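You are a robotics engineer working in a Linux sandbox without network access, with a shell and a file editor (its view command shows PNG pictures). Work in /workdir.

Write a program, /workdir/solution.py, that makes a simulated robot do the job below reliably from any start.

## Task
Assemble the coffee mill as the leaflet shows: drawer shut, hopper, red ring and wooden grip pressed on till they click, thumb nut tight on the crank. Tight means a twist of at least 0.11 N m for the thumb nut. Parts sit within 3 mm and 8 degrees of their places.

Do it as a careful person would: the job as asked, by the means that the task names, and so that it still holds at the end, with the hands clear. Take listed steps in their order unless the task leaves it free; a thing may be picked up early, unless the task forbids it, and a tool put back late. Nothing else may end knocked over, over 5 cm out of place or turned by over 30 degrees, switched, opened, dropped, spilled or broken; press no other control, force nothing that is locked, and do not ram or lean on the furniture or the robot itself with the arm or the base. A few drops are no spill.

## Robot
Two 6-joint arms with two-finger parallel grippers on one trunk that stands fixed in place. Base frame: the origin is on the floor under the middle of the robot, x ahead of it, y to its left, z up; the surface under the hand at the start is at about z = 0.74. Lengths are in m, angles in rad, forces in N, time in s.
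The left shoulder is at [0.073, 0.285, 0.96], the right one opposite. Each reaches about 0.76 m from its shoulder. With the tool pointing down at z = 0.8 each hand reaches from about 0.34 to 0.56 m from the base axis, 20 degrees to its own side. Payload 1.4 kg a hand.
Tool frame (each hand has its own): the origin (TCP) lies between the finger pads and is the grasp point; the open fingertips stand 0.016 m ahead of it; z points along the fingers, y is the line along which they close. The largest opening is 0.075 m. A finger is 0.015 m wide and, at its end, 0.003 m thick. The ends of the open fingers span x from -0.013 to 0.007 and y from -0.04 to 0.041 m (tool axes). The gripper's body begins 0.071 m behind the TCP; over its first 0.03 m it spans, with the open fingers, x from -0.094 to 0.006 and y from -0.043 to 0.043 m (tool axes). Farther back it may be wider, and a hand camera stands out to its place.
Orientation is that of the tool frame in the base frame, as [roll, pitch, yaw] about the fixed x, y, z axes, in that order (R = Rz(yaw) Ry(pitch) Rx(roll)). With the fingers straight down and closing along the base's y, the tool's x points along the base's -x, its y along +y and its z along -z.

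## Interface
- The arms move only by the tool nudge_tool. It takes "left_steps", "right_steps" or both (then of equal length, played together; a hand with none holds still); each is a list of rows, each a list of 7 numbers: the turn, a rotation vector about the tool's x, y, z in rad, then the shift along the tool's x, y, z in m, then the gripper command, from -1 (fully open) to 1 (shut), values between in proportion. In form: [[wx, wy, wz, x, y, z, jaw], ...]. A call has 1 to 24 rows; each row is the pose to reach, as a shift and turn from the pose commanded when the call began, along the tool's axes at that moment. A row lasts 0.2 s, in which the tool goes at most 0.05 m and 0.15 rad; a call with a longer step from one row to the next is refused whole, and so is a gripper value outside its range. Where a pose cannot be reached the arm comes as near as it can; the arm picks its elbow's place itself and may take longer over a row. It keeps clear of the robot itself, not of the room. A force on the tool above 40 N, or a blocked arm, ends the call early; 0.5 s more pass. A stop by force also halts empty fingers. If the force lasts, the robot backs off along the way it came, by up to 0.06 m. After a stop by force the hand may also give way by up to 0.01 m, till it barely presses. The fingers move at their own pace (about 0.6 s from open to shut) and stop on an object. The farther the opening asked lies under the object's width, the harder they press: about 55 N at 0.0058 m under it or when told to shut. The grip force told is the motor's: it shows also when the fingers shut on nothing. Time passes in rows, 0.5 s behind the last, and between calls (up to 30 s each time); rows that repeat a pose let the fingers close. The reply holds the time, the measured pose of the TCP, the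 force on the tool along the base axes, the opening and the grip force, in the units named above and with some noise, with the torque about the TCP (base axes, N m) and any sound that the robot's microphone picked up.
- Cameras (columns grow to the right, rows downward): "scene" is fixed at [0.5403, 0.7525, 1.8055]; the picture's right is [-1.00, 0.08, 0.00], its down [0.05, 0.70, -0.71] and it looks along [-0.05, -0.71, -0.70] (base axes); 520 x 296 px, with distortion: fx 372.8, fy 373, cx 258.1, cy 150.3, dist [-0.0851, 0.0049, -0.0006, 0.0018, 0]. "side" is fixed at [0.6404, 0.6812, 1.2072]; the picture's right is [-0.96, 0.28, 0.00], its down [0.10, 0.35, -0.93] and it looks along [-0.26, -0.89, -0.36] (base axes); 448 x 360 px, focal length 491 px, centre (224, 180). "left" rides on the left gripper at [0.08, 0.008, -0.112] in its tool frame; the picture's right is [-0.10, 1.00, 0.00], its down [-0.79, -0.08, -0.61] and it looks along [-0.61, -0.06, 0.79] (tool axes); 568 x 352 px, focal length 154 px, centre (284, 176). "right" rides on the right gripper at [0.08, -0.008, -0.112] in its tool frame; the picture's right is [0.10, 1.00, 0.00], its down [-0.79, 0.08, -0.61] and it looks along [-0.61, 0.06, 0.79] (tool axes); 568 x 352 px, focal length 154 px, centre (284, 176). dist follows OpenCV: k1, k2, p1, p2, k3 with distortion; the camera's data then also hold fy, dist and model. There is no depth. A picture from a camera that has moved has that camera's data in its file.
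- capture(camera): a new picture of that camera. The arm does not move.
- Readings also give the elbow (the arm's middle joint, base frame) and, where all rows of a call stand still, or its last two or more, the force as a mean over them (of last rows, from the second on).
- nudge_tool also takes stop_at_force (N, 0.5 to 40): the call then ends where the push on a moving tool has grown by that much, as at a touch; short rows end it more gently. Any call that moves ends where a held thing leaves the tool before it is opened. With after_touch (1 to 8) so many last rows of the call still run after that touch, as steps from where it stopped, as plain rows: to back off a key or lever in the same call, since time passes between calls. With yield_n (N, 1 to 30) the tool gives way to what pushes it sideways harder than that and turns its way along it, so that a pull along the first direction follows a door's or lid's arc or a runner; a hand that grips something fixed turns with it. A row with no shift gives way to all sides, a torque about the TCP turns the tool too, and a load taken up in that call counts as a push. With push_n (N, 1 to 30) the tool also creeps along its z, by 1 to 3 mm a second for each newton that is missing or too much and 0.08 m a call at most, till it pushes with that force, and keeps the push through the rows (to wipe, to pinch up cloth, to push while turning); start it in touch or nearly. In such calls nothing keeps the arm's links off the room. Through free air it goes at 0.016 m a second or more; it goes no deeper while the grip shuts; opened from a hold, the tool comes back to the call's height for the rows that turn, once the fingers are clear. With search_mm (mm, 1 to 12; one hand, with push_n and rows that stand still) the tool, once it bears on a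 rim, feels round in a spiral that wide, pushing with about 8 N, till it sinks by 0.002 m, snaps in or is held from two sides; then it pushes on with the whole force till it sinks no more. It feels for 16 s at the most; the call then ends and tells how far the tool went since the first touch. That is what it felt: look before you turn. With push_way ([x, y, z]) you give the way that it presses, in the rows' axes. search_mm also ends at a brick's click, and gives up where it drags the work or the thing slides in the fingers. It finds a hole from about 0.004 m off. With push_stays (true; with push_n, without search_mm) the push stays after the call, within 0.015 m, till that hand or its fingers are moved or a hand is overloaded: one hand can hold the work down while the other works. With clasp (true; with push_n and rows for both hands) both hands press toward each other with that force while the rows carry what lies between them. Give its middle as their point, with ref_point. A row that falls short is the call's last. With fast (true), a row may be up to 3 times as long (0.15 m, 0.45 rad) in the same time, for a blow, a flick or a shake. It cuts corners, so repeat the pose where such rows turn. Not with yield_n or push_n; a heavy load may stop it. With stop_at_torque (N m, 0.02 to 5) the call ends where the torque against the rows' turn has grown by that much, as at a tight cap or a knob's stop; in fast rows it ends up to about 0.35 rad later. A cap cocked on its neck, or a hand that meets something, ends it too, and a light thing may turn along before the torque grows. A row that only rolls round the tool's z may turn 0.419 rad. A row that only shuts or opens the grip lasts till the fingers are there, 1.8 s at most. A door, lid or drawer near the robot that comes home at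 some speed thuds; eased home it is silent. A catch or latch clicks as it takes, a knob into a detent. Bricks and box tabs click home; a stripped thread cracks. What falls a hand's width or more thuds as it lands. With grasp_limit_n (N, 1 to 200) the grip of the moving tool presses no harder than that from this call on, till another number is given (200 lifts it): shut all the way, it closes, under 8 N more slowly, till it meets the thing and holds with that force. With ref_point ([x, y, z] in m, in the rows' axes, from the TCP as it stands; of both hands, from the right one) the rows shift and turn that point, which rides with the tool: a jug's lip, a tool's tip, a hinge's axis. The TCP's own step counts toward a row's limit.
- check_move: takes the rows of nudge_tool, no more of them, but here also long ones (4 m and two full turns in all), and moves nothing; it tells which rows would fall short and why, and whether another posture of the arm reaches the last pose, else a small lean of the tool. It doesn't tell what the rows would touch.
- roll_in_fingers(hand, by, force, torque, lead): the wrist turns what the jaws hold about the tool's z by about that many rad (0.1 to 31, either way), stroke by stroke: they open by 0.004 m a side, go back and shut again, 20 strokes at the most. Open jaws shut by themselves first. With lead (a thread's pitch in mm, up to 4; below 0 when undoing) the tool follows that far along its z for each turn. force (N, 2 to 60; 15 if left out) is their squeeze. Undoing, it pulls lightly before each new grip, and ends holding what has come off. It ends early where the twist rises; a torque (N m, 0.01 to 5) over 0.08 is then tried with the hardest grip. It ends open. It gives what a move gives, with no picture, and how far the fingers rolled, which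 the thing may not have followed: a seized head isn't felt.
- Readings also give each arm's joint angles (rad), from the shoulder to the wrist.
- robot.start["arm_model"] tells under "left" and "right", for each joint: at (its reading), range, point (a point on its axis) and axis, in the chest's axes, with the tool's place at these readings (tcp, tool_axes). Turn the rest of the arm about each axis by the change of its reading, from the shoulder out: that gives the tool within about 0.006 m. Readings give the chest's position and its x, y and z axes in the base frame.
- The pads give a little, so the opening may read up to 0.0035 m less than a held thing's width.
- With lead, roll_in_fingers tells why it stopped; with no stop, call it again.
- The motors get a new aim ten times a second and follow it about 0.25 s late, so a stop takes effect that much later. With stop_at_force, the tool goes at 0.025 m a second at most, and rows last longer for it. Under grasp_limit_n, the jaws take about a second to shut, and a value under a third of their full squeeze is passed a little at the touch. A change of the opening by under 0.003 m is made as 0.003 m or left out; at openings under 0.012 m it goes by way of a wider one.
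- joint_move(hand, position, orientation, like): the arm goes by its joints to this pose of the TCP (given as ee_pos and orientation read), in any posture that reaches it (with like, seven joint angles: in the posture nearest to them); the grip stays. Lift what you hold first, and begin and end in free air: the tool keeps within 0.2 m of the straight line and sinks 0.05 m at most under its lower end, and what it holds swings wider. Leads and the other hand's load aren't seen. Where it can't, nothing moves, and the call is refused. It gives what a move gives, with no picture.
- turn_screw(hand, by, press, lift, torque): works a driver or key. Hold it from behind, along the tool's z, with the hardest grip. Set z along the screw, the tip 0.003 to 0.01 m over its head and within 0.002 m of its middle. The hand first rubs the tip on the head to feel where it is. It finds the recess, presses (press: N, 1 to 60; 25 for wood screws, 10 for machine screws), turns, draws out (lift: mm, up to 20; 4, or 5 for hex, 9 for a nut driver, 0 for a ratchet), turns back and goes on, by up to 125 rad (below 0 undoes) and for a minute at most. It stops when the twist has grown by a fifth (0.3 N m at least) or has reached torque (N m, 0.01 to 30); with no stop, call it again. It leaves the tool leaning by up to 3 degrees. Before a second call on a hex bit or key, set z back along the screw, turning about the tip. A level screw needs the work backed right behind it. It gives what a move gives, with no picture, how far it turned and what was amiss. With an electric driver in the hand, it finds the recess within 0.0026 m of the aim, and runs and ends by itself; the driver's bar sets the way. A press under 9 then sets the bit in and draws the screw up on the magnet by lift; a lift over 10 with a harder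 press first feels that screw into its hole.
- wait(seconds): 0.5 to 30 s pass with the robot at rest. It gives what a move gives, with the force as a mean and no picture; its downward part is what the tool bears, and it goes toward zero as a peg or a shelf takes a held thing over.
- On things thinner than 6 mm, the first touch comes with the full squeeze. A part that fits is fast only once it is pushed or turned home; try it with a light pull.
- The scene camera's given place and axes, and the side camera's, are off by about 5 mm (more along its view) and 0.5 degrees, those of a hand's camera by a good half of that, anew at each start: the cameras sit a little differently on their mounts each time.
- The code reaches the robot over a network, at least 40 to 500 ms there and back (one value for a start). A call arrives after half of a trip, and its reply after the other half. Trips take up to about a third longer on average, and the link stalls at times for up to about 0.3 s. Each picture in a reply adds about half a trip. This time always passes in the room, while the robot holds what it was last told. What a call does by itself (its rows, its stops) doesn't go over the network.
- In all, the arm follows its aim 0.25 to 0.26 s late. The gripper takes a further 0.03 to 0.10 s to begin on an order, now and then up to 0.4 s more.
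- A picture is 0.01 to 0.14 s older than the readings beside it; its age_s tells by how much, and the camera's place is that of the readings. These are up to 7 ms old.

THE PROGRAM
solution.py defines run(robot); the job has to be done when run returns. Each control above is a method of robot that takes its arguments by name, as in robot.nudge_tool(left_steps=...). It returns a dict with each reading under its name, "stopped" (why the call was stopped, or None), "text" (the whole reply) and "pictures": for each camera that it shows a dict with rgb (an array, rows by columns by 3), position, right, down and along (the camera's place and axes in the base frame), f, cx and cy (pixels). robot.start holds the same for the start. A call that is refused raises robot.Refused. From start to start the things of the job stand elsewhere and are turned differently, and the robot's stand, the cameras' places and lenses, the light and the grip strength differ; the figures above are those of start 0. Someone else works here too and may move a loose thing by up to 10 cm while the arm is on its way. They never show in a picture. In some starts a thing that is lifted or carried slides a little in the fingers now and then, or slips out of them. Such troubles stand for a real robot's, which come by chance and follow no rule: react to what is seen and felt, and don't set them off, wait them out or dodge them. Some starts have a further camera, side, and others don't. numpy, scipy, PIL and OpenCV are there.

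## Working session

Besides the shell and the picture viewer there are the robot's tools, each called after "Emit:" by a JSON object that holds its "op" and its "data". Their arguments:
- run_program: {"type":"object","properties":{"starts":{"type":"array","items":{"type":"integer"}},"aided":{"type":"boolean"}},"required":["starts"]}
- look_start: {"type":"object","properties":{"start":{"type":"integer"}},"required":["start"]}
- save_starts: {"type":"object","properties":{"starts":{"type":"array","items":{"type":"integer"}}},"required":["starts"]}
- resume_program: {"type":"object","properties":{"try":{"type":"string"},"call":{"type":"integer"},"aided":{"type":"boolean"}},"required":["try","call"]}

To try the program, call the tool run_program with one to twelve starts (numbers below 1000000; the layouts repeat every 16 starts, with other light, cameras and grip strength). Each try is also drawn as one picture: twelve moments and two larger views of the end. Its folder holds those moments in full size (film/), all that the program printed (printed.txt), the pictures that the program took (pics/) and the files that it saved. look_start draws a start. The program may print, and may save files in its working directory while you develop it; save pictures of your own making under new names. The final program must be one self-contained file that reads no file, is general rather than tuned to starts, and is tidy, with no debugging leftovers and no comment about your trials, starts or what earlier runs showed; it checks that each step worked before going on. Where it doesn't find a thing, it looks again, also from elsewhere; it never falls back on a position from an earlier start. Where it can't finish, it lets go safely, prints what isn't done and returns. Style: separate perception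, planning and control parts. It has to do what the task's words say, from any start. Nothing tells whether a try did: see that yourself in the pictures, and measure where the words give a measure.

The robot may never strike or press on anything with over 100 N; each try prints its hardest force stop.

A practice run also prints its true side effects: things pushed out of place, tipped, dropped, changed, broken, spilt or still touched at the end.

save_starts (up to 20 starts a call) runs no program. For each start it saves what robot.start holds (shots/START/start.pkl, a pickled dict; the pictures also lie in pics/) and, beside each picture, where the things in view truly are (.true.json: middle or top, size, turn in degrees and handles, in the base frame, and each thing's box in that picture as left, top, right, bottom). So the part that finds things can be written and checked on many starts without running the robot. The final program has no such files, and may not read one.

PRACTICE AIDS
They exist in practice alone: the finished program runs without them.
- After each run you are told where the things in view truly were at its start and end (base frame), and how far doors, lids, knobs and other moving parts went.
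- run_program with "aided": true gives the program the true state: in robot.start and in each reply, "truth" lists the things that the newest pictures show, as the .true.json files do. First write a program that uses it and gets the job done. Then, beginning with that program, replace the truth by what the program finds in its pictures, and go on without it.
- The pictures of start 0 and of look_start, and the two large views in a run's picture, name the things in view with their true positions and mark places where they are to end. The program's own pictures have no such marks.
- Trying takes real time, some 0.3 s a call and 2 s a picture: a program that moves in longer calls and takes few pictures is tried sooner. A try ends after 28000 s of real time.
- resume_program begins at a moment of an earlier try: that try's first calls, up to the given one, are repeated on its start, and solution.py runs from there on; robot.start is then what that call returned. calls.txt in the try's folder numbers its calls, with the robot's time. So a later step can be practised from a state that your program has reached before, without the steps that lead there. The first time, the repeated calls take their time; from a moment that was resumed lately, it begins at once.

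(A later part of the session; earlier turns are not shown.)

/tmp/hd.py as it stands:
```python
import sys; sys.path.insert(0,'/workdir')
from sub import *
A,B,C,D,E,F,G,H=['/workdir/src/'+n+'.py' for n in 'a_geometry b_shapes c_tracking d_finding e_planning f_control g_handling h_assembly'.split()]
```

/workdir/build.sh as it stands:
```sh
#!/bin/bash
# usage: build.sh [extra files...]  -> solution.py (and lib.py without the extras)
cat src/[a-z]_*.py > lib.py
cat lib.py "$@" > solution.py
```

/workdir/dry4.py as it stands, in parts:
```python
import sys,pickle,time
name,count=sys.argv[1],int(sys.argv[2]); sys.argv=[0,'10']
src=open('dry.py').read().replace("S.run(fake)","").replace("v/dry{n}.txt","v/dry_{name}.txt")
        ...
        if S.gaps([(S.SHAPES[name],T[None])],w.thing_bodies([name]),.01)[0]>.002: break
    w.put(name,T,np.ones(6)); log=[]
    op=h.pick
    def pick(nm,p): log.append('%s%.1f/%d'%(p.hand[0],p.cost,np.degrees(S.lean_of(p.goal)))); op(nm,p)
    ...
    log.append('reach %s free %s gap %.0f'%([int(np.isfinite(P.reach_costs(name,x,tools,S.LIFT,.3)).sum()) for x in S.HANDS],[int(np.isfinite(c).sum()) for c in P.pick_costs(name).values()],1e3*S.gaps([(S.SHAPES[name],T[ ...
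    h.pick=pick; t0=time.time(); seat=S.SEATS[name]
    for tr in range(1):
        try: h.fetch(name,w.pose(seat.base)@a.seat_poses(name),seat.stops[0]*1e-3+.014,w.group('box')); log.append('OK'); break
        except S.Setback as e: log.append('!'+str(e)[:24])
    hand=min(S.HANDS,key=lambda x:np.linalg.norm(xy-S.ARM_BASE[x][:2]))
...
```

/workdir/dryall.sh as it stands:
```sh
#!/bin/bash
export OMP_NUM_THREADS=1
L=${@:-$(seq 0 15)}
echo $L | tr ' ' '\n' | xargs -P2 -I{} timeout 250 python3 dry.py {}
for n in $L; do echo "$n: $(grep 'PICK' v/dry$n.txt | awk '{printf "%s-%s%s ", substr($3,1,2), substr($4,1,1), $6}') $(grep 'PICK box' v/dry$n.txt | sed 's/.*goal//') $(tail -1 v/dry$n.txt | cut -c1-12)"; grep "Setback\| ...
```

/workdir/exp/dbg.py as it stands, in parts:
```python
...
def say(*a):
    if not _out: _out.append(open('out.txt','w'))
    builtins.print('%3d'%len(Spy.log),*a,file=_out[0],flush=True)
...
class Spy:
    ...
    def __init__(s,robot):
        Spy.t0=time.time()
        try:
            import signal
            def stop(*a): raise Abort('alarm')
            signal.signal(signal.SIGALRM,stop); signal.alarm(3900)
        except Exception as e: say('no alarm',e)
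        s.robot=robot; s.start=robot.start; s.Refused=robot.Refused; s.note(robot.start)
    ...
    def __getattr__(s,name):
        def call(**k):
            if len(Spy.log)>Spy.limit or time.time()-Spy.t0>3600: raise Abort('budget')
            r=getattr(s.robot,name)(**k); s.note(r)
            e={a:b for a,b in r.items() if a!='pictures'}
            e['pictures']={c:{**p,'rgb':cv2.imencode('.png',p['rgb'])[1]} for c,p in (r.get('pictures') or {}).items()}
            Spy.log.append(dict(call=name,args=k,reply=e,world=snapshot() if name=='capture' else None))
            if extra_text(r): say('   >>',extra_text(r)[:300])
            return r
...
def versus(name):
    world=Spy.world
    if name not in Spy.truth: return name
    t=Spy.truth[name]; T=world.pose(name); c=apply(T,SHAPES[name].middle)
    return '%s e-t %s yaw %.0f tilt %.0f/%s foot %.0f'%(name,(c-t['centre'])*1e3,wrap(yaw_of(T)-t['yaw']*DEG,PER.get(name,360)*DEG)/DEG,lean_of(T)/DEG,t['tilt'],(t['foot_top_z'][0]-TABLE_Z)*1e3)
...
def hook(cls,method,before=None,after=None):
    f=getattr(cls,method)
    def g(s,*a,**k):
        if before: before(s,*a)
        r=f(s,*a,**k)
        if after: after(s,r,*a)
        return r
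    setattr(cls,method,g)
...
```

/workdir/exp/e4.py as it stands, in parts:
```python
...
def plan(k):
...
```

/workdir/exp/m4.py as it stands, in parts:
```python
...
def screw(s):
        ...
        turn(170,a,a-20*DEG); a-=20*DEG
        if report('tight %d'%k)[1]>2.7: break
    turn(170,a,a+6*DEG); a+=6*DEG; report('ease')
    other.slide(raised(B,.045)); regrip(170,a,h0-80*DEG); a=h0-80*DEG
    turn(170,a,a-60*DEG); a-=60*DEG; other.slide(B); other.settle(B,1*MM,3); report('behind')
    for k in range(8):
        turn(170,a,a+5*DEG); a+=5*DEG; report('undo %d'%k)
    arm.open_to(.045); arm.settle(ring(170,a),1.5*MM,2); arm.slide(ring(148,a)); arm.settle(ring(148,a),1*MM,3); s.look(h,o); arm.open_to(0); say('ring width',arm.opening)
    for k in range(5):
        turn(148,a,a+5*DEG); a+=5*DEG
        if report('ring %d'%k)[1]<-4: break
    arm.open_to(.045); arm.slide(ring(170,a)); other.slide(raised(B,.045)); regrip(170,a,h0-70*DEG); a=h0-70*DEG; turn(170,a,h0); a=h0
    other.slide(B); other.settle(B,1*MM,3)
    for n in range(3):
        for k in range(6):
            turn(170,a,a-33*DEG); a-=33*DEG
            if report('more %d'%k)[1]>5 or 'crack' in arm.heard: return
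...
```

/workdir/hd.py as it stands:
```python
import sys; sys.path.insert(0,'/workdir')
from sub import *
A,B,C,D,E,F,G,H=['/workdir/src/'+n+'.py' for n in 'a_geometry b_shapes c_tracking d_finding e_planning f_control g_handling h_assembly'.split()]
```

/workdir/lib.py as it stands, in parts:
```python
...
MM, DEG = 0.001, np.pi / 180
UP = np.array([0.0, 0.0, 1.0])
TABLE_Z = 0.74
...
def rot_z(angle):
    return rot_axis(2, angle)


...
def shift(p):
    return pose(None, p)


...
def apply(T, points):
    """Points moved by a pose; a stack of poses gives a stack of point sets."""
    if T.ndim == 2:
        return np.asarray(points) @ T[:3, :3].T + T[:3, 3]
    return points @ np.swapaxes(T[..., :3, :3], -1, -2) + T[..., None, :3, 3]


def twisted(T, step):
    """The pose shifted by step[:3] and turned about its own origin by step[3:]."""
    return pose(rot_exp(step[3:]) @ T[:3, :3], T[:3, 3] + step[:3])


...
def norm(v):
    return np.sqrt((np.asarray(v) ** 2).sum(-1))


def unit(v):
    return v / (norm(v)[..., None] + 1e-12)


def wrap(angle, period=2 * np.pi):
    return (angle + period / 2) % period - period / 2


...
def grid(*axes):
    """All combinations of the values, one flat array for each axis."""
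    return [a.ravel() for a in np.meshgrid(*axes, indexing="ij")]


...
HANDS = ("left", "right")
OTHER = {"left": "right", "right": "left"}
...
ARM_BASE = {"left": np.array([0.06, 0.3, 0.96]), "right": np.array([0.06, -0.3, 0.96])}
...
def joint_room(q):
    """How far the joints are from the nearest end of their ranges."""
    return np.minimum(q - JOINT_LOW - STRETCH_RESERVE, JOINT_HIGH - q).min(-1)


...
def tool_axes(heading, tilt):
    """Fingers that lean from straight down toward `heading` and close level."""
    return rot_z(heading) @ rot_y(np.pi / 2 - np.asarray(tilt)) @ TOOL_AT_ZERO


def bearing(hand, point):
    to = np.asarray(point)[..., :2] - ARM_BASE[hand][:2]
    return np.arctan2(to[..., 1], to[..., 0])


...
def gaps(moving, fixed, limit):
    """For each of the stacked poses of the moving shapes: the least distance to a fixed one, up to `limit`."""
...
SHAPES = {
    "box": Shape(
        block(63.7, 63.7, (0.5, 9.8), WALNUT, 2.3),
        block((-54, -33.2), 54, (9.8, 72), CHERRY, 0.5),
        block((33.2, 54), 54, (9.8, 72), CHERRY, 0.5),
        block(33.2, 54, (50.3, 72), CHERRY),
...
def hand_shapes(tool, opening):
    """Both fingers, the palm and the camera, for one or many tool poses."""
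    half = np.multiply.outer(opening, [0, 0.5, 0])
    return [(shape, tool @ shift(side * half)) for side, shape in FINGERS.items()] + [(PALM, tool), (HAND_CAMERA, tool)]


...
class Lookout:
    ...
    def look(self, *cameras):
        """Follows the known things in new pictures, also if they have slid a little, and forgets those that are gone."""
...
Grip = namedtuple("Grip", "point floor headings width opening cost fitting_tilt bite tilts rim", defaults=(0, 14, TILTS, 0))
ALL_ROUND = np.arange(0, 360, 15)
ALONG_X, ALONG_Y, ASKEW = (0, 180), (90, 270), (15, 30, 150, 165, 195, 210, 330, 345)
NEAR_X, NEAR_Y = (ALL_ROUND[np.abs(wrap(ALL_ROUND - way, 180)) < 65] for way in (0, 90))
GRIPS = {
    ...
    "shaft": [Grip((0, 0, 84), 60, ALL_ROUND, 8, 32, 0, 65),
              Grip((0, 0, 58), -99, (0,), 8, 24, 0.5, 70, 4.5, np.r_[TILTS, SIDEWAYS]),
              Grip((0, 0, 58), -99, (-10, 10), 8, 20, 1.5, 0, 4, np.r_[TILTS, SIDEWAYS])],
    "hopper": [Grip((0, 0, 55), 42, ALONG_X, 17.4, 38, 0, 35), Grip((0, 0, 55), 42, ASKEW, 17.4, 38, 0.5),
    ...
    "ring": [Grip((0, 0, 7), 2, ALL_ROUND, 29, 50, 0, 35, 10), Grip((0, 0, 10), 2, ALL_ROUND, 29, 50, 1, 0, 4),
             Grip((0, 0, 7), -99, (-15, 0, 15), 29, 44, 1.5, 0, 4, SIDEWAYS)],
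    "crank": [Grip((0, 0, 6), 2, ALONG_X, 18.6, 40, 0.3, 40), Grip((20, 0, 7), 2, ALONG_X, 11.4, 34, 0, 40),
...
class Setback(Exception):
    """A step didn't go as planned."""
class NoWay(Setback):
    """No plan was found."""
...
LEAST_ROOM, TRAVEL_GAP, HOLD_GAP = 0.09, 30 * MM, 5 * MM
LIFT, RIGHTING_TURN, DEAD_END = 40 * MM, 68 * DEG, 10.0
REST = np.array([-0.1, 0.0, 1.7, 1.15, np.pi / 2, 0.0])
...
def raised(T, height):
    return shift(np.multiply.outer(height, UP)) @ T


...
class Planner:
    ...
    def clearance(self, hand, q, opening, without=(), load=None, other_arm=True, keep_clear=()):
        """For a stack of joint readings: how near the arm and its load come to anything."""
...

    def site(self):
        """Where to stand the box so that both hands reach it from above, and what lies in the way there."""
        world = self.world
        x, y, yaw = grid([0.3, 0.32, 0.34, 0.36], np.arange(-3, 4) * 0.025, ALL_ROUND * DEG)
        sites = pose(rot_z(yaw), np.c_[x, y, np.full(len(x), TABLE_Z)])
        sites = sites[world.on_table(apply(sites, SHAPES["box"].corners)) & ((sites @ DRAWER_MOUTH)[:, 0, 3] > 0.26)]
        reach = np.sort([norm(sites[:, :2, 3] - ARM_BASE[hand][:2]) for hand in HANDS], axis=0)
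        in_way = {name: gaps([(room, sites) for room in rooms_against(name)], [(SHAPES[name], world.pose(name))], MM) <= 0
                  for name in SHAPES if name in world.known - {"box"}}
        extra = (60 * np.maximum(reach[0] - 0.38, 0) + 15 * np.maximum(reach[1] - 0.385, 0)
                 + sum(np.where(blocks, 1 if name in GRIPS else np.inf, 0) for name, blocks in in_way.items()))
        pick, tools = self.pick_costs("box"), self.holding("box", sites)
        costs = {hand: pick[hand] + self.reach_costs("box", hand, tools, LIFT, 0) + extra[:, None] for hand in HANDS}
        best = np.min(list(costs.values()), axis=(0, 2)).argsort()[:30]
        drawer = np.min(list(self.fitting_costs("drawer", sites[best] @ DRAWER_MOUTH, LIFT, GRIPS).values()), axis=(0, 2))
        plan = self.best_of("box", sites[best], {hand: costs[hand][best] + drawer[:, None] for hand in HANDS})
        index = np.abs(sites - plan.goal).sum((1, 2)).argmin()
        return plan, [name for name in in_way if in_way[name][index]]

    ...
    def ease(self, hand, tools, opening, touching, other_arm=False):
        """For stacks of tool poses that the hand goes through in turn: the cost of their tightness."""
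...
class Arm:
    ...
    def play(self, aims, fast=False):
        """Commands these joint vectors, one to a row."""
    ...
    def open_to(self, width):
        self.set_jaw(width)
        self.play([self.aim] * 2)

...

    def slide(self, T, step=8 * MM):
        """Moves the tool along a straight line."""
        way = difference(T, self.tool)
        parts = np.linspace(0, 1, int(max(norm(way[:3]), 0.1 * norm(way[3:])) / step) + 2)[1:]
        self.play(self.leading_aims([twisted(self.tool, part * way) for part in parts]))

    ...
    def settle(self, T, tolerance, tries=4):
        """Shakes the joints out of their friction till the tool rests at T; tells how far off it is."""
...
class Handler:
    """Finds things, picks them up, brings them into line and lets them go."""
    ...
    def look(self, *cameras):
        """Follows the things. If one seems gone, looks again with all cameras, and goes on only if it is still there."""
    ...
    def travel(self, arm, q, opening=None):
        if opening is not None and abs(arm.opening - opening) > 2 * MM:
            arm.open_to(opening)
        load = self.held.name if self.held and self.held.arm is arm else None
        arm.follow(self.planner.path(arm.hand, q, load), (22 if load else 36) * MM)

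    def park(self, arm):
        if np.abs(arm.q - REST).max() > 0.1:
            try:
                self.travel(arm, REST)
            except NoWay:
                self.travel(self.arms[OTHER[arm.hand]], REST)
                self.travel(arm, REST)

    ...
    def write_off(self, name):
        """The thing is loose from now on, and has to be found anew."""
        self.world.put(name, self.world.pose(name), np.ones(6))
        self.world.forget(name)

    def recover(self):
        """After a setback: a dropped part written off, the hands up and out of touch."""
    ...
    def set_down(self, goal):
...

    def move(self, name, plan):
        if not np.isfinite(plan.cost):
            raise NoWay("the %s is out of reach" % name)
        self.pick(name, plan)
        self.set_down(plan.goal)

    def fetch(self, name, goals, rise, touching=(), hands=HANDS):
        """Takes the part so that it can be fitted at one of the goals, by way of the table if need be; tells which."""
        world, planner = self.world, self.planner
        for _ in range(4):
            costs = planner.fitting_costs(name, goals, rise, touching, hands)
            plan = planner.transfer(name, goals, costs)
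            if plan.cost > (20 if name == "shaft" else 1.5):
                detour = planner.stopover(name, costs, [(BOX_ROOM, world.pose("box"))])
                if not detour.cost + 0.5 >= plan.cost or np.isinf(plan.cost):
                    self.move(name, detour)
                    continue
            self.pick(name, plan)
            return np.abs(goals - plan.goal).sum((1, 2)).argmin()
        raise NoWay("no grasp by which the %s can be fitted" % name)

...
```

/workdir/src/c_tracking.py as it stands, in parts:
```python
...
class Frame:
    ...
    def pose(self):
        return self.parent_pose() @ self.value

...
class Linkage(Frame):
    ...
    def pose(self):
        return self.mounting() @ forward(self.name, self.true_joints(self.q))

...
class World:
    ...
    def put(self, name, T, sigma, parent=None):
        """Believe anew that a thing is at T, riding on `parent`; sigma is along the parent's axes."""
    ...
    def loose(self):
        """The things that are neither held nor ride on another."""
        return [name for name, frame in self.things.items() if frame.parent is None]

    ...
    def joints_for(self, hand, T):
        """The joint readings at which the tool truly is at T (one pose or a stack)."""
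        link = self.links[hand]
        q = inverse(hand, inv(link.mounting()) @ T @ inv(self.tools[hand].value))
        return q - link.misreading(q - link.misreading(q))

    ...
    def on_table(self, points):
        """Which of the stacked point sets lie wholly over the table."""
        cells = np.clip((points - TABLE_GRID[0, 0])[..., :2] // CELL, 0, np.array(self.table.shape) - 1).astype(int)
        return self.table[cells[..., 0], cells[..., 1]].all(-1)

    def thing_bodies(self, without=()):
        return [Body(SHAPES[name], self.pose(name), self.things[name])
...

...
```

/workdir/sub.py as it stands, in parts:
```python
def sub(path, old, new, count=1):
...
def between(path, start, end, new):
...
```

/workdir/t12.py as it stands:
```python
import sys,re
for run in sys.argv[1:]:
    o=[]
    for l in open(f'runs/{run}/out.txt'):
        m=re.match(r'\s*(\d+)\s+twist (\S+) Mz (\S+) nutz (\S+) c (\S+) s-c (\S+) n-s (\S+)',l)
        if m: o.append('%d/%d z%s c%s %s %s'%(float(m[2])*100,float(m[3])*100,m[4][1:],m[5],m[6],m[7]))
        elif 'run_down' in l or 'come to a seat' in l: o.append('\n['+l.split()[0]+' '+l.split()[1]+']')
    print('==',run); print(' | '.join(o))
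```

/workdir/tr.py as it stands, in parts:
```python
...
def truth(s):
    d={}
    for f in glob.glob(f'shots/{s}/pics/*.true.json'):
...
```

```bash
cd /workdir && sed -n '/^def gaps/,$p' src/a_geometry.py; sed -n '/^class Finder/,$p' src/d_finding.py
```

```text
def gaps(moving, fixed, limit):
    """For each of the stacked poses of the moving shapes: the least distance to a fixed one, up to `limit`."""
    least = np.full(len(moving[0][1]), limit)
    for a, poses in moving:
        middles = apply(poses, a.middle[None])
        for b, T, *_ in fixed:
            near = np.flatnonzero((norm(middles[:, 0] - apply(T, b.middle)) < a.radius + b.radius + limit) & (least > 0))
            if len(near):
                near = near[b.gap_to(apply(inv(T), middles[near]), a.radius + limit) < a.radius + limit]
            for some in batches(near, 100):
                a_in_b = inv(T) @ poses[some]
                least[some] = np.min([least[some], b.gap_to(apply(a_in_b, a.feelers), limit),
                                      a.gap_to(apply(inv(a_in_b), b.feelers), limit)], axis=0)
    return least


def cast(bodies, eye, rays):
    """For unit rays from the eye: distance, material and list index of the nearest body."""
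    depth = np.full(len(rays), np.inf)
    material, owner = np.full(len(rays), TABLE), np.full(len(rays), -1)
    for k, (shape, T, *_) in enumerate(bodies):
        to = apply(T, shape.middle) - eye
        near = np.flatnonzero(to @ to - np.maximum(rays @ to, 0) ** 2 < shape.radius ** 2)
        if not len(near):
            continue
        e, d = (eye - T[:3, 3]) @ T[:3, :3], rays[near] @ T[:3, :3]
        for solid, (middle, radius) in zip(shape.solids, shape.balls):
            to = middle - e
            some = np.flatnonzero(to @ to - (d @ to) ** 2 < radius ** 2)
            if len(some):
                t = solid.cast(e, d[some])
                hit = t < depth[near[some]]
                index = near[some[hit]]
                depth[index], material[index], owner[index] = t[hit], solid.material, k
    return depth, material, owner


class Finder:
    """Finds the table, the leaflet and things whose place isn't known."""

    def __init__(self, world):
        self.world = world

    def votes(self, views, height):
        """For each cell over the table: in how many views it is bare, and in how many something unknown is there."""
        points, bare, taken = TABLE_GRID + height * UP, 0, 0
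        for view in views:
            shown, plain = view.shows(points, self.world.thing_bodies()), is_bare(view.tints_at(points))
            bare, taken = bare + (shown & plain), taken + (shown & ~plain)
        return bare, taken

    def map_table(self, views):
        bare, taken = self.votes(views, 0)
        _, labels = cv2.connectedComponents(cv2.morphologyEx((bare > taken).astype(np.uint8), cv2.MORPH_OPEN, disc(3)))
        top = np.pad(labels == np.bincount(labels[labels > 0], minlength=2).argmax(), 40).astype(np.uint8)
        self.world.table = cv2.erode(cv2.dilate(top, disc(30)), disc(33))[40:-40, 40:-40] > 0

    def find_leaflet(self, views):
        """Looks for the place at which its pictures are dark and the gaps between them light."""
        rows = [np.array(row) for row in LEAFLET_PICTURES]
        marks = np.vstack(rows + [(row[1:] + row[:-1]) / 2 + [0, 12] for row in rows])
        signs = np.where(np.arange(len(marks)) < sum(map(len, rows)), 1, -1.5)
        marks = np.c_[marks, np.zeros(len(marks))] * MM @ LEAFLET_SLOPE.T

        def best_of(direction, distance, turn):
            places = pose(rot_z(direction)) @ pose(rot_z(turn - np.pi / 2), np.outer(distance, [1, 0, 0]) + TABLE_Z * UP)
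            scores = np.zeros(len(places))
            for some in batches(np.arange(len(places)), 20000):
                for view in views:
                    tints = view.tints_at(apply(places[some], marks))
                    scores[some] += np.clip(2.5 * (0.9 - tints[..., 2]), 0, 1) @ signs
            k = scores.argmax()
            return scores[k], places[k], (direction[k], distance[k], turn[k])

        found = best_of(*grid(np.arange(-1.3, 1.3, 0.025), np.arange(0.5, 1, 0.02), np.arange(-0.6, 0.61, 0.1)))[2]
        fine = np.linspace(-1, 1, 11)
        score, place, _ = best_of(*grid(*(at + span * fine for at, span in zip(found, (0.03, 0.03, 0.12)))))
        self.world.fixtures = [Body(LEAFLET, place, None)] if score > 3 * len(views) else []

    def spots(self, views):
        """The middles of unknown things on the table, and how thick each is."""
        bare, taken = self.votes(views, 8 * MM)
        thickness = cv2.distanceTransform((taken > 1.5 * bare).astype(np.uint8), cv2.DIST_L2, 5)
        thickness = cv2.GaussianBlur(thickness, (0, 0), 1.5)
        in_reach = np.min([norm(TABLE_GRID[..., :2] - ARM_BASE[hand][:2]) for hand in HANDS], axis=0) < 0.82
        peaks = (thickness >= cv2.dilate(thickness, disc(4))) & (thickness > 0.3) & self.world.table & in_reach
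        return TABLE_GRID[peaks], thickness[peaks] * CELL

    def weigh(self, name, views, poses):
        """The best of these poses for a thing and its riders, shifted to where the best views show it."""
        world, shape = self.world, SHAPES[name]
        group = world.group(name)
        riders = [(SHAPES[other], inv(world.pose(name)) @ world.pose(other)) for other in group]
        centre = apply(poses, shape.middle[None]).mean((0, 1))
        patches = [Patch(view, centre, shape.radius, world.thing_bodies(group)) for view in views]
        patches = sorted([p for p in patches if p.worth > 0.03], key=lambda p: -p.worth)[:4]
        if not patches:
            return Find(np.nan, poses[0])
        worth = np.array([p.worth for p in patches])
        results = [[p.compare([(s, T @ on) for s, on in riders]) for p in patches] for T in poses]
        scores = np.array([[max(score, -0.5) for score, _ in row] for row in results]) @ worth / worth.sum()
        best = scores.argmax()
        return Find(scores[best], shift(np.median([way for _, way in results[best]], axis=0)) @ poses[best])

    def search(self, name, views, lean=0.0):
        """The likeliest poses of a thing that rests on the table with this lean, the best first."""
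        shape = SHAPES[name]
        yaws = np.array(range(0, 360, 15) if lean else SEARCH_YAWS.get(name, [0])) * DEG
        rests = [resting(name, lean, spin * DEG) for spin in (range(0, 180, 45) if lean and name in TWO_ENDED else [0])]

        def best_at(spot, yaws, rests):
            return self.weigh(name, views, np.vstack([pose(rot_z(yaws), [*spot[:2], TABLE_Z]) @ rest for rest in rests]))

        def ranked(finds):
            return sorted([find for find in finds if find.score > 0], key=lambda find: -find.score)

        rough = ranked(best_at(spot, yaws[::2], rests[:1]) for spot, thickness in zip(*self.spots(views))
                       if 0.25 * shape.half[:2].min() < thickness + 2 * MM < 1.3 * shape.radius)
        return ranked(best_at(apply(find.pose, shape.middle), yaws, rests) for find in rough[:3])

    def best_turn(self, name, views, turns, axis):
        """Of these turns about an axis through the thing's origin: the pose in which its outline is best seen."""
        world, group = self.world, self.world.group(name)
        start, others = world.pose(name), world.thing_bodies(group)
        poses, scores = [twisted(start, np.r_[0, 0, 0, turn * axis]) for turn in turns], np.zeros(len(turns))
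        for (k, T), view in itertools.product(enumerate(poses), views):
            bodies = [Body(SHAPES[part], T @ inv(start) @ world.pose(part), None) for part in group]
            line = outline(view, bodies + others + view.robot, range(len(group)))
            if len(line.pixels):
                offset, clarity = find_edges(view, line, np.full(len(line.pixels), 2.5))
                scores[k] += (clarity / (1 + (offset / 2) ** 2) - 0.25).sum()
        return poses[(scores + 0.5 * (np.roll(scores, 1) + np.roll(scores, -1))).argmax()]

    def quarter_turn(self, views):
        """The turn that the box's pose needs for its front to be the side with the dark opening."""
        box, turns = self.world.pose("box"), pose(rot_z(np.arange(4) * np.pi / 2))
        marks = np.array([(-15, -54.5, 42), (0, -54.5, 42), (15, -54.5, 42), (-44, -54.5, 36), (44, -54.5, 36)]) * MM
        points, darkness = apply(box @ turns, marks), np.zeros(4)
        for view in views:
            faced = -((box @ turns)[:, :3, 1] * unit(view.pose[:3, 3] - points[:, 1])).sum(1) > 0.35
            faced &= view.shows(points, self.world.thing_bodies(["box"])).all(1)
            light = np.log(view.tints_at(points)[..., 0] + 0.05)
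            darkness += faced * (light[:, 3:].min(1) - light[:, :3].mean(1) - 0.15)
        return turns[darkness.argmax()]


# ======================================================================================
# Perception: looking
# ======================================================================================

HARDLY_SEEN, SURELY_SEEN = 0.4, 0.7
POSSIBLE, LIKELY, PLAIN, CERTAIN = 0.45, 0.6, 0.7, 0.8
LANDMARKS, SMALL_THINGS = ("box", "hopper", "drawer"), ("stand", "ring", "nut", "grip", "crank", "burr", "shaft")


class Lookout:
    """Takes pictures and keeps the belief in step with them."""

    def __init__(self, robot, world):
        self.robot, self.world, self.finder = robot, world, Finder(world)
        self.fixed_cameras = [name for name in world.cameras if name not in HANDS]
        self.matches = {}

    def shoot(self, *cameras):
        return [View(name, self.robot.capture(camera=name)["pictures"][name], self.world.readings) for name in cameras]

    def look(self, *cameras):
        """Follows the known things in new pictures, also if they have slid a little, and forgets those that are gone."""
        world, views = self.world, self.shoot(*cameras)
        before = world.save()
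        self.matches = world.follow(views)
        for name in SHAPES:
            if self.matches.get(name, 1) < SURELY_SEEN and (world.holder(name) or name in world.loose()):
                unmoved = world.save()
                world.restore(before)
                world.loosen(name, spread(3, 4, 5, 5) if world.holder(name) else spread(6, 0, 0, 6))
                loosened, matches = world.save(), world.follow(views)
                if matches.get(name, 0) > max(self.matches[name] + 0.12, 0.6):
                    before, self.matches = loosened, matches
                else:
                    world.restore(unmoved)
        for name in world.loose():
            if self.matches.get(name, 1) < HARDLY_SEEN and self.is_gone(name, views):
                world.forget(name)
        return views

    def near_views(self, name, views):
        """The views that show the thing's place large and free, the largest first."""
        world, shape = self.world, SHAPES[name]
        centre, others = apply(world.pose(name), shape.middle[None]), world.thing_bodies(world.group(name))
        marks = apply(world.pose(name), shape.feelers)
        sizes = {view: view.focal[0] * shape.radius / norm(view.pose[:3, 3] - centre[0]) for view in views
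                 if view.covers(view.project(centre), 20)[0] and view.shows(marks, others).mean() > 0.5}
        return dict(sorted(sizes.items(), key=lambda item: -item[1]))

    def is_gone(self, name, views):
        if max(self.near_views(name, views).values(), default=0) < 11:
            return False
        place = self.world.pose(name)
        find = self.finder.weigh(name, views, place[None])
        return self.matches[name] < 0.2 or find.score < 0.25 or norm(find.pose[:3, 3] - place[:3, 3]) > 6 * MM

    def mend_spin(self, name, views):
        """Lugs and bridge are small marks on round things: tries all the ways in which they may point."""
        if name in TWO_ENDED and views:
            place = self.world.pose(name)
            best = self.finder.best_turn(name, views, np.arange(-90, 90, 6) * DEG, place[:3, 2])
            if norm(difference(best, place)[3:]) > 15 * DEG:
                self.world.things[name].value = best
                self.world.loosen(name, np.r_[0, 0, 0, 5 * DEG * np.abs(place[:3, 2])])
                self.review(views)

    def review(self, views):
        """Fits the belief to earlier pictures; tells how well each thing matched in most of them."""
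        now, matches = self.world.readings, {}
        for view in views:
            self.world.take_readings(view.readings)
            for name, match in self.world.follow([view]).items():
                matches.setdefault(name, []).append(match)
        self.world.take_readings(now)
        return {name: np.median(values) for name, values in matches.items()}

    def take_stock(self, views):
        """First bearings. The big things are found in single pictures; they bring the cameras into line for the rest."""
        world, finder = self.world, self.finder
        world.put("shaft", SHAFT_IN_STAND, spread(0.5, 0.3, 0.7, 3), world.things["stand"])
        world.forget("stand")
        self.review(views)
        finder.map_table(views)
        for name in LANDMARKS:
            best, source = Find(POSSIBLE, None), None
            for view in views:
                for find in finder.search(name, [view])[:1] if best.score < CERTAIN else []:
                    best, source = (find, view) if find.score > best.score else (best, source)
            if source:
                world.put(name, best.pose, spread(8, 0.1, 0.02, 8))
                if self.review([source] + views).get(name, 0) < WELL_SEEN:
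                    world.forget(name)
        finder.find_leaflet(views)
        finder.map_table(views)
        self.face_box(views)
        self.locate(views, LIKELY, upright=True)

    def face_box(self, views):
        if "box" in self.world.known:
            self.world.things["box"].value = self.world.pose("box") @ self.finder.quarter_turn(views)

    def locate(self, views, least, upright=False):
        """Looks for the missing things in these pictures."""
        world = self.world
        for name in LANDMARKS + SMALL_THINGS:
            if name in world.missing():
                leans = [0] if upright or name not in TOPPLED else [0, TOPPLED[name]]
                finds = [find for lean in leans for find in self.finder.search(name, views, lean)]
                unfound = world.save()
                best, belief = least, unfound
                for find in sorted(finds, key=lambda find: -find.score)[:4]:
                    if (find.score + 1) / 2 > best:
                        score = self.try_find(name, views, find)
                        best, belief = (score, world.save()) if score > best else (best, belief)
                        world.restore(unfound)
                world.restore(belief)

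    def try_find(self, name, views, find):
        """Believes the thing to be where its colours are; tells how well colours and outline agree with that."""
        world, place, lean = self.world, find.pose, lean_of(find.pose)
        if name in ("box", "stand"):
            turn = yaw_of(world.pose(name)) - yaw_of(place)
            place = place @ pose(rot_z(turn - wrap(turn, np.pi / 2)))
        world.put(name, place, spread(5, 0.1 + lean / 2, 0.02 + 4 * lean, 8))
        near = list(self.near_views(name, views))[:5]
        self.review(near[::-1])
        self.mend_spin(name, near[:2])
        match = self.review(near[:3]).get(name, find.score)
        return (find.score + match) / 2 - 0.05 * (lean > 0.1) if match > HARDLY_SEEN else 0
```

```bash
cd /workdir && python3 - <<'E'
from hd import *
sub(E,"Grip((0, 0, 58), -99, (0,), 8, 24,","Grip((0, 0, 58), -99, ALONG_X, 8, 24,")
sub(E,"-99, (-10, 10), 8, 20,","-99, (-10, 10, 170, 190), 8, 20,")
s=open(E).read().replace("-99, (-15, 0, 15),","-99, ABOUT_X,"); open(E,'w').write(s)
sub(E,"NEAR_X, NEAR_Y = (ALL_ROUND[np.abs(wrap(ALL_ROUND - way, 180)) < 65] for way in (0, 90))",
 "ABOUT_X, NEAR_X, NEAR_Y = (ALL_ROUND[np.abs(wrap(ALL_ROUND - way, 180)) < span] for way, span in ((0, 20), (0, 65), (90, 65)))")
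sub(E,"    def site(self):",'''    def rake(self, name):
        """The hand, and two tool poses, for drawing a thing away with shut fingers from where it can't be gripped."""
        world, shape, place, plans = self.world, SHAPES[name], self.world.pose(name), []
        middle, top = apply(place, shape.middle)[:2], apply(place, shape.corners)[:, 2].max() - TABLE_Z
        for hand in HANDS:
            heading, tilt, roll, beyond, height = grid(
                bearing(hand, middle) + ALL_ROUND[::2] * DEG, np.arange(0, 67, 11) * DEG, np.array([-90, 0, 90]) * DEG,
                np.arange(0, shape.radius + 0.025, 4 * MM), np.array([0.25, 0.5, 0.75, 1]) * top + 3 * MM)
            away, R = rot_z(heading)[..., 0], tool_axes(heading, tilt) @ rot_z(roll)
            start = pose(R, [*middle, TABLE_Z] + beyond[:, None] * away + np.outer(height, UP) - 16 * MM * R[..., 2])

            def touches(tools):
                return gaps(hand_shapes(tools, 0.0), [(shape, place)], MM) < MM

            some = np.flatnonzero(joint_room(world.joints_for(hand, start)) > LEAST_ROOM)
            some = some[world.on_table(np.r_[middle, 0] - 2 * RAKE_WAY * away[some, None])]
            some = some[~(touches(start[some]) | touches(raised(start[some], LIFT / 2)))]
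            some = some[touches(shift(-6 * MM * away[some] - 2 * MM * UP) @ start[some])]
            drawn = shift(-RAKE_WAY * away[some])
            hindered = gaps([(shape, shift(-part * RAKE_WAY * away[some]) @ place) for part in (0.3, 0.6, 1)],
                            world.thing_bodies([name]), 20 * MM).clip(0)
            cost = (height[some] / top + 0.3 * tilt[some] ** 2 - 100 * hindered
                    + 10 * np.abs(norm((drawn @ place)[:, :2, 3] - ARM_BASE[hand][:2]) - 0.38))
            best = cost.argsort()[:200]
            start, end = start[some[best]], drawn[best] @ start[some[best]]
            if len(best):
                cost = cost[best] + self.ease(hand, [raised(start, LIFT), start, end, raised(end, LIFT)], 0.0, [name])
                plans.append((cost.min(), hand, start[cost.argmin()], end[cost.argmin()]))
        if not any(np.isfinite(plan[0]) for plan in plans):
            raise NoWay("the %s is out of reach" % name)
        return min(plans, key=lambda plan: plan[0])[1:]

    def site(self):''')
sub(E,"LIFT, RIGHTING_TURN, DEAD_END = 40 * MM, 68 * DEG, 10.0","LIFT, RAKE_WAY, RIGHTING_TURN, DEAD_END = 40 * MM, 70 * MM, 68 * DEG, 10.0")
sub(F,'''    def slide(self, T, step=8 * MM):''','''    def slide(self, T, step=8 * MM, force=0 * UP):''')
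sub(F,"for part in parts]))","for part in parts], force))")
between(G,"    def move(self, name, plan):","    def fetch(",'''    def rake(self, name):
        hand, start, end = self.planner.rake(name)
        arm, place = self.arms[hand], self.world.pose(name)
        self.park(self.arms[OTHER[hand]])
        self.travel(arm, arm.joints_for(raised(start, LIFT)), 0)
        self.look(hand)
        mended = shift((self.world.pose(name) - place)[:3, 3])
        arm.slide(mended @ start, 4 * MM)
        arm.settle(mended @ start, 2 * MM, 2)
        self.write_off(name)
        arm.slide(mended @ end, 4 * MM, -UP)
        arm.slide(raised(end, LIFT))

    def move(self, name, plan):
        if not np.isfinite(plan.cost):
            if name in self.world.loose() and not self.held:
                self.rake(name)
            raise NoWay("no grasp for the %s where it was" % name)
        self.pick(name, plan)
        self.set_down(plan.goal)

''')
s=open('dry4.py').read()
s=s.replace("range(1):","range(5):").replace("    h.pick=pick;","""    def wo(nm): pass
    h.write_off=wo; orake=h.planner.rake
    def rk(nm):
        r=orake(nm); T=r[1]; log.append('RAKE %s t%.0f z%.0f'%(r[0][0],np.degrees(np.arccos(-T[2,2])),(T[2,3]+.016*T[2,2]-.74)*1e3))
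        h.write_off=lambda nm: w.put(nm,S.shift((r[2]-r[1])[:3,3])@w.pose(nm),np.ones(6)); return r
    h.planner.rake=rk
    h.pick=pick;""").replace("'!'+str(e)[:24])","'!'+str(e)[:8]); h.recover()")
s=s.replace("    w.put(name,T,np.ones(6)); log","    if FAR: T=S.pose(S.rot_z(k),[.06+.70+.005*k,-.3+.6*(n in(0,7,15,4,11,12,10)),.74])\n    w.put(name,T,np.ones(6)); log").replace("name,count=","FAR=len(sys.argv)>3; name,count=")
open('dry4.py','w').write(s)
E
grep -n "def on_table" -A6 src/c_tracking.py; grep -n "def loose" -A8 src/c_tracking.py;  grep -n "def missing" -A4 src/c_tracking.py; ./build.sh exp/dbg.py
export OMP_NUM_THREADS=1; echo shaft hopper | tr ' ' '\n' | xargs -P2 -I{} sh -c 'timeout 400 python3 dry4.py {} 13 > v/top_{}.txt 2>&1'; cat v/top_{shaft,hopper}.txt | sed 's/reach.*gap/gap/' | cut -c1-190
```

```text
356:    def on_table(self, points):
357-        """Which of the stacked point sets lie wholly over the table."""
358-        cells = np.clip((points - TABLE_GRID[0, 0])[..., :2] // CELL, 0, np.array(self.table.shape) - 1).astype(int)
359-        return self.table[cells[..., 0], cells[..., 1]].all(-1)
360-
361-    def thing_bodies(self, without=()):
362-        return [Body(SHAPES[name], self.pose(name), self.things[name])
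298:    def loose(self):
299-        """The things that are neither held nor ride on another."""
300-        return [name for name, frame in self.things.items() if frame.parent is None]
301-
302-    def missing(self):
303-        return [name for name in self.loose() if name not in self.known]
304-
305-    def holder(self, name):
306-        return next((hand for hand in HANDS if self.things[name].parent is self.tools[hand]), None)
--
308:    def loosen(self, name, sigma):
309-        slot = self.things[name].slot
310-        self.cov[slot, slot] += np.diag(np.square(sigma) + 1e-12)
311-
312-    def take_readings(self, reply):
313-        self.readings = reply
314-        for hand in HANDS:
315-            self.move_joints(hand, inverse(hand, read_pose(reply, hand), 0))
316-            self.opening[hand] = reply[hand + "_grip_width"]
302:    def missing(self):
303-        return [name for name in self.loose() if name not in self.known]
304-
305-    def holder(self, name):
306-        return next((hand for hand in HANDS if self.things[name].parent is self.tools[hand]), None)
shaft 0 L13 [587. 469.] d553 axis -164 gap 30 l8.5/0 OK 0s
shaft 1 L7 [721.  -3.] d725 axis -38 gap 9 RAKE l t66 z21 !no grasp l10.0/95 r6.4/0 OK 9s
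shaft 2 L13 [709. 454.] d667 axis 54 gap 16 RAKE l t55 z15 !no grasp RAKE l t33 z9 !no grasp l8.0/95 l6.0/0 OK 15s
shaft 3 L12 [519. 182.] d474 axis -136 gap 19 l8.8/0 OK 1s
shaft 4 L11 [501. 276.] d442 axis 32 gap 12 l8.0/95 l6.0/0 OK 6s
shaft 5 L10 [518. 170.] d476 axis 119 gap 15 l11.0/95 l6.3/0 OK 5s
shaft 6 L7 [ 740. -145.] d697 axis 122 gap 28 RAKE r t55 z15 !no grasp RAKE r t33 z9 !no grasp r7.1/0 OK 9s
shaft 7 L15 [ 727. -198.] d675 axis -7 gap 4 RAKE r t66 z27 !no grasp r8.5/95 r6.0/0 OK 11s
shaft 8 L11 [455. 155.] d420 axis -56 gap 16 l7.9/95 l6.0/0 OK 5s
shaft 9 L6 [576. 166.] d533 axis 17 gap 20 l7.9/95 l6.1/0 OK 4s
shaft 10 L12 [633.  91.] d610 axis 70 gap 13 RAKE l t44 z9 !no grasp l10.3/95 l6.2/0 OK 9s
shaft 11 L2 [688. 355.] d630 axis -127 gap 14 RAKE l t55 z21 !no grasp RAKE l t22 z9 !no grasp l8.4/0 OK 10s
shaft 12 L9 [587. 127.] d555 axis -101 gap 26 l10.8/95 l6.2/0 OK 5s
hopper 0 L13 [663. 149.] d621 axis 20 gap 100 RAKE l t44 z69 !no grasp RAKE l t22 z47 !no grasp RAKE l t11 z25 !no grasp l3.3/5 !no free  l2.0/5 l1.0/0 OK 29s
hopper 1 L7 [ 371. -367.] d318 axis -7 gap 61 r3.5/5 l0.1/0 OK 5s
hopper 2 L13 [647. 106.] d618 axis 51 gap 100 RAKE l t44 z69 !no grasp RAKE l t33 z47 !no grasp l8.9/5 r0.0/0 OK 17s
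hopper 3 L12 [ 482. -120.] d459 axis 34 gap 7 l1.1/0 OK 0s
hopper 4 L11 [ 531. -307.] d471 axis 30 gap 34 RAKE r t11 z25 !no grasp r11.4/5 r0.7/0 OK 10s
hopper 5 L10 [ 314. -159.] d291 axis 74 gap 43 r4.9/5 l0.3/0 OK 8s
hopper 6 L7 [ 409. -482.] d394 axis 162 gap 48 r2.1/5 l0.3/0 OK 6s
hopper 7 L15 [ 443. -302.] d383 axis 81 gap 61 r1.3/0 OK 0s
hopper 8 L11 [ 485. -428.] d444 axis -59 gap 100 r6.4/5 r0.7/0 OK 5s
hopper 9 L6 [ 619. -286.] d559 axis -82 gap 30 r2.3/5 r0.1/0 OK 5s
hopper 10 L12 [462. -70.] d463 axis 24 gap 38 l2.4/5 l0.2/0 OK 5s
hopper 11 L2 [ 580. -259.] d522 axis 6 gap 100 RAKE r t22 z25 !no grasp RAKE r t0 z25 !no grasp RAKE r t0 z25 !no grasp RAKE r t0 z25 !no grasp r9.5/5 r0.2/0 OK 27s
hopper 12 L9 [ 557. -198.] d507 axis 53 gap 94 r1.7/5 l0.2/0 OK 5s
```

```bash
cd /workdir && cat > exp/drop.py <<'E'

# ---------------------------------------------------------------- practice of recoveries (development only)
PLAN={(625,231):{'shaft':'drop'},(532,43):{'shaft':'drop','grip':'tip'},(637,136):{'hopper':'tip','ring':'tip'},
      (539,9):{'burr':'rake','nut':'tip'},(530,-340):{'grip':'rake','crank':'roll'},(519,110):{'burr':'tip','shaft':'drop'}}
TODO={}
_pick=Handler.pick
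def pick(s,name,plan):
    how=TODO.pop(name,None)
    if how=='rake':
        s.rake(name); raise Setback('practice rake')
    _pick(s,name,plan)
    if how:
        arm=s.held.arm; T=arm.tool
        if how!='drop':
            opts=[twisted(T,np.r_[-back*rot_z(bearing(arm.hand,T[:3,3]))[:,0]+up*UP,ang*DEG*unit(np.cross(T[:3,1],UP))]) for ang in (65,-65,55,-55) for up in (0,.02) for back in (0,.03,.06)]
            opts=[o for o in opts if joint_room(arm.joints_for(o))>.09 and s.planner.clearance(arm.hand,arm.joints_for(o)[None],.06,load=name)[0]>.004]
            if opts: arm.slide(opts[0])
        arm.open_to(plan.grasp.opening+.02); arm.play([arm.aim]*4)
        say('DROPPED',versus(name)); s.write_off(name); s.held=None; arm.load=0.
        raise Setback('practice drop')
Handler.pick=pick
hook(Handler,'rake',before=lambda s,n: say('RAKE',versus(n),Spy.truth[n]['centre']),after=lambda s,r,n: say('  raked',Spy.truth[n]['centre'],Spy.truth[n]['tilt']))
_run2=run
def run(robot):
    b=[t for t in robot.start['truth'] if t['name']=='mill box'][0]['centre']
    for k,v in PLAN.items():
        if abs(k[0]-b[0]*1e3)+abs(k[1]-b[1]*1e3)<5: TODO.update(v)
    _run2(robot)
E
sed -i 's/signal.alarm(3900)/signal.alarm(4800)/; s/Spy.t0>3600/Spy.t0>4500/' exp/dbg.py; ./build.sh exp/dbg.py; ./dryall.sh 9 12; ./build.sh exp/dbg.py exp/drop.py; python3 -c "import solution"
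```

```text
9: bo-l1.0 dr-l1.1 dr-l0.5 bu-l1.1 bu-r0.1 sh-l0.0 ho-r1.0 ho-l0.0 ri-l1.2 cr-r1.7 nu-r1.2 nu-l0.4 gr-r0.0   [300.  75. 740.] yaw 135 280 cpu 39.4
12: bo-r0.6 dr-l2.0 dr-l0.2 bu-l0.0 sh-l0.7 ho-r0.5 ri-r0.0 cr-r0.4 nu-r1.3 nu-l0.6 gr-r1.3 gr-r0.0   [300.  25. 740.] yaw 105 257 cpu 34.1
```

Emit:
{"op": "run_program", "data": {"starts": [3,5,8,9,12,13], "aided": true}}

```text
start 3: the program ran to its end; ended at 703 s after 410 calls; force stops 0; side effects: none; picture: runs/022_start3/film.png
truly, at the start (base frame, m): mill box middle [0.625, 0.231, 0.788], turned 75.0 degrees; grounds drawer middle [0.351, 0.198, 0.762], turned -172.0 degrees; ring burr middle [0.456, 0.451, 0.75], turned 19.0 degrees; burr shaft middle [0.583, 0.477, 0.807], turned -115.0 degrees; crank middle [0.377, 0.06, 0.752], turned 30.0 degrees; bean hopper middle [0.759, -0.063, 0.77], turned 65.0 degrees; grind ring middle [0.525, 0.369, 0.747], turned -7.0 degrees; thumb nut middle [0.537, -0.051, 0.749], turned -166.0 degrees; wooden grip middle [0.513, -0.191, 0.758], turned -34.0 degrees
truly, at the end (base frame, m): mill box middle [0.301, -0.054, 0.788], turned 45.0 degrees; grounds drawer middle [0.316, -0.068, 0.772], turned 45.0 degrees; ring burr middle [0.302, -0.054, 0.834], turned -135.0 degrees; burr shaft middle [0.645, 0.483, 0.762], turned -40.0 degrees; crank middle [0.377, 0.06, 0.752], turned 30.0 degrees; bean hopper middle [0.759, -0.063, 0.77], turned 65.0 degrees; grind ring middle [0.525, 0.369, 0.747], turned -7.0 degrees; thumb nut middle [0.537, -0.051, 0.749], turned -166.0 degrees; wooden grip middle [0.513, -0.191, 0.758], turned -34.0 degrees; shaft block middle [0.579, 0.479, 0.751], turned -115.0 degrees

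start 5: the program ran to its end; ended at 526 s after 302 calls; force stops 0; side effects: none; picture: runs/022_start5/film.png
truly, at the start (base frame, m): mill box middle [0.532, 0.043, 0.788], turned -91.0 degrees; grounds drawer middle [0.517, 0.198, 0.762], turned -86.0 degrees; ring burr middle [0.33, -0.008, 0.75], turned 116.0 degrees; burr shaft middle [0.527, 0.306, 0.807], turned -102.0 degrees; crank middle [0.523, -0.221, 0.752], turned 78.0 degrees; bean hopper middle [0.628, -0.089, 0.77], turned 97.0 degrees; grind ring middle [0.642, 0.105, 0.747], turned 147.0 degrees; thumb nut middle [0.38, -0.208, 0.749], turned -2.0 degrees; wooden grip middle [0.415, -0.097, 0.758], turned 103.0 degrees; shaft block middle [0.527, 0.306, 0.751], turned -102.0 degrees
truly, at the end (base frame, m): mill box middle [0.297, 0.0, 0.788], turned 165.0 degrees; grounds drawer middle [0.302, 0.02, 0.772], turned 165.0 degrees; ring burr middle [0.297, 0.0, 0.834], turned 163.0 degrees; burr shaft middle [0.525, 0.307, 0.807], turned -102.0 degrees; crank middle [0.523, -0.221, 0.752], turned 78.0 degrees; bean hopper middle [0.628, -0.089, 0.77], turned 97.0 degrees; grind ring middle [0.642, 0.105, 0.747], turned 147.0 degrees; thumb nut middle [0.38, -0.208, 0.749], turned -2.0 degrees; wooden grip middle [0.415, -0.097, 0.758], turned 103.0 degrees; shaft block middle [0.525, 0.307, 0.751], turned -102.0 degrees

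start 8: the program ran to its end; ended at 1196 s after 501 calls; force stops 0; side effects: none; picture: runs/022_start8/film.png
truly, at the start (base frame, m): mill box middle [0.637, 0.136, 0.788], turned 117.0 degrees; grounds drawer middle [0.378, 0.17, 0.762], turned -179.0 degrees; ring burr middle [0.417, 0.397, 0.75], turned -132.0 degrees; burr shaft middle [0.67, 0.292, 0.807], turned -82.0 degrees; crank middle [0.379, -0.004, 0.752], turned 103.0 degrees; bean hopper middle [0.515, -0.042, 0.77], turned -45.0 degrees; grind ring middle [0.509, 0.159, 0.747], turned 137.0 degrees; thumb nut middle [0.609, -0.173, 0.749], turned -37.0 degrees; wooden grip middle [0.391, -0.12, 0.758], turned 161.0 degrees; shaft block middle [0.67, 0.292, 0.751], turned -82.0 degrees
truly, at the end (base frame, m): mill box middle [0.299, 0.002, 0.788], turned 121.0 degrees; grounds drawer middle [0.317, 0.013, 0.772], turned 121.0 degrees; ring burr middle [0.299, 0.003, 0.836], turned -50.0 degrees; burr shaft middle [0.299, 0.002, 0.86], turned -148.0 degrees; crank middle [0.45, -0.267, 0.752], turned 0.0 degrees; bean hopper middle [0.451, 0.271, 0.77], turned -30.0 degrees; grind ring middle [0.509, 0.159, 0.747], turned 137.0 degrees; thumb nut middle [0.609, -0.173, 0.749], turned -37.0 degrees; wooden grip middle [0.391, -0.12, 0.758], turned 161.0 degrees; shaft block middle [0.665, 0.293, 0.751], turned -82.0 degrees

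start 9: the program ran to its end; ended at 1733 s after 785 calls; force stops 0; side effects: none; picture: runs/022_start9/film.png
truly, at the start (base frame, m): mill box middle [0.539, 0.009, 0.788], turned 121.0 degrees; grounds drawer middle [0.502, 0.298, 0.762], turned -49.0 degrees; ring burr middle [0.671, 0.034, 0.75], turned 177.0 degrees; burr shaft middle [0.522, 0.175, 0.807], turned -59.0 degrees; crank middle [0.585, -0.373, 0.752], turned -86.0 degrees; bean hopper middle [0.515, -0.228, 0.77], turned -59.0 degrees; grind ring middle [0.348, -0.022, 0.747], turned -157.0 degrees; thumb nut middle [0.537, -0.352, 0.749], turned 48.0 degrees; wooden grip middle [0.334, -0.178, 0.758], turned -51.0 degrees; shaft block middle [0.522, 0.175, 0.751], turned -59.0 degrees
truly, at the end (base frame, m): mill box middle [0.31, 0.07, 0.788], turned 120.0 degrees; grounds drawer middle [0.327, 0.08, 0.772], turned 120.0 degrees; ring burr middle [0.31, 0.069, 0.834], turned 119.0 degrees; burr shaft middle [0.309, 0.07, 0.86], turned -71.0 degrees; crank middle [0.292, 0.099, 0.912], turned 121.0 degrees; bean hopper middle [0.31, 0.07, 0.855], turned 120.0 degrees; grind ring middle [0.309, 0.07, 0.893], turned 176.0 degrees; thumb nut middle [0.309, 0.07, 0.919], turned -92.0 degrees; wooden grip middle [0.273, 0.13, 0.928], turned 145.0 degrees; shaft block middle [0.519, 0.176, 0.751], turned -59.0 degrees

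start 12: the program ran to its end; ended at 1374 s after 675 calls; force stops 0; side effects: none; picture: runs/022_start12/film.png
truly, at the start (base frame, m): mill box middle [0.53, -0.34, 0.788], turned -60.0 degrees; grounds drawer middle [0.63, 0.026, 0.762], turned 85.0 degrees; ring burr middle [0.509, 0.126, 0.75], turned -28.0 degrees; burr shaft middle [0.621, 0.165, 0.807], turned -88.0 degrees; crank middle [0.325, -0.099, 0.752], turned 2.0 degrees; bean hopper middle [0.491, -0.039, 0.77], turned 78.0 degrees; grind ring middle [0.459, -0.16, 0.747], turned 145.0 degrees; thumb nut middle [0.616, -0.162, 0.749], turned 66.0 degrees; wooden grip middle [0.713, -0.134, 0.758], turned -159.0 degrees
truly, at the end (base frame, m): mill box middle [0.304, 0.023, 0.788], turned 105.0 degrees; grounds drawer middle [0.324, 0.029, 0.772], turned 105.0 degrees; ring burr middle [0.304, 0.023, 0.834], turned -75.0 degrees; burr shaft middle [0.304, 0.024, 0.86], turned 0.0 degrees; crank middle [0.295, 0.057, 0.911], turned 105.0 degrees; bean hopper middle [0.304, 0.023, 0.855], turned 105.0 degrees; grind ring middle [0.304, 0.024, 0.893], turned -36.0 degrees; thumb nut middle [0.304, 0.024, 0.919], turned 178.0 degrees; wooden grip middle [0.286, 0.092, 0.927], turned 38.0 degrees; shaft block middle [0.619, 0.165, 0.751], turned -88.0 degrees

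start 13: the program ran to its end; ended at 849 s after 480 calls; force stops 0; side effects: none; picture: runs/022_start13/film.png
truly, at the start (base frame, m): mill box middle [0.519, 0.11, 0.788], turned 169.0 degrees; grounds drawer middle [0.34, 0.264, 0.762], turned 46.0 degrees; ring burr middle [0.583, 0.235, 0.75], turned -73.0 degrees; burr shaft middle [0.637, 0.408, 0.807], turned -95.0 degrees; crank middle [0.377, 0.119, 0.752], turned -138.0 degrees; bean hopper middle [0.668, 0.123, 0.77], turned 104.0 degrees; grind ring middle [0.643, -0.056, 0.747], turned -44.0 degrees; thumb nut middle [0.507, -0.069, 0.749], turned -52.0 degrees; wooden grip middle [0.361, 0.035, 0.758], turned -39.0 degrees; shaft block middle [0.637, 0.408, 0.751], turned -95.0 degrees
truly, at the end (base frame, m): mill box middle [0.298, -0.057, 0.788], turned 60.0 degrees; grounds drawer middle [0.316, -0.067, 0.772], turned 60.0 degrees; ring burr middle [0.299, -0.058, 0.834], turned -120.0 degrees; burr shaft middle [0.573, 0.415, 0.762], turned -95.0 degrees; crank middle [0.377, 0.119, 0.752], turned -138.0 degrees; bean hopper middle [0.668, 0.123, 0.77], turned 104.0 degrees; grind ring middle [0.643, -0.056, 0.747], turned -44.0 degrees; thumb nut middle [0.507, -0.069, 0.749], turned -52.0 degrees; wooden grip middle [0.361, 0.035, 0.758], turned -39.0 degrees; shaft block middle [0.636, 0.408, 0.751], turned -94.0 degrees
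```

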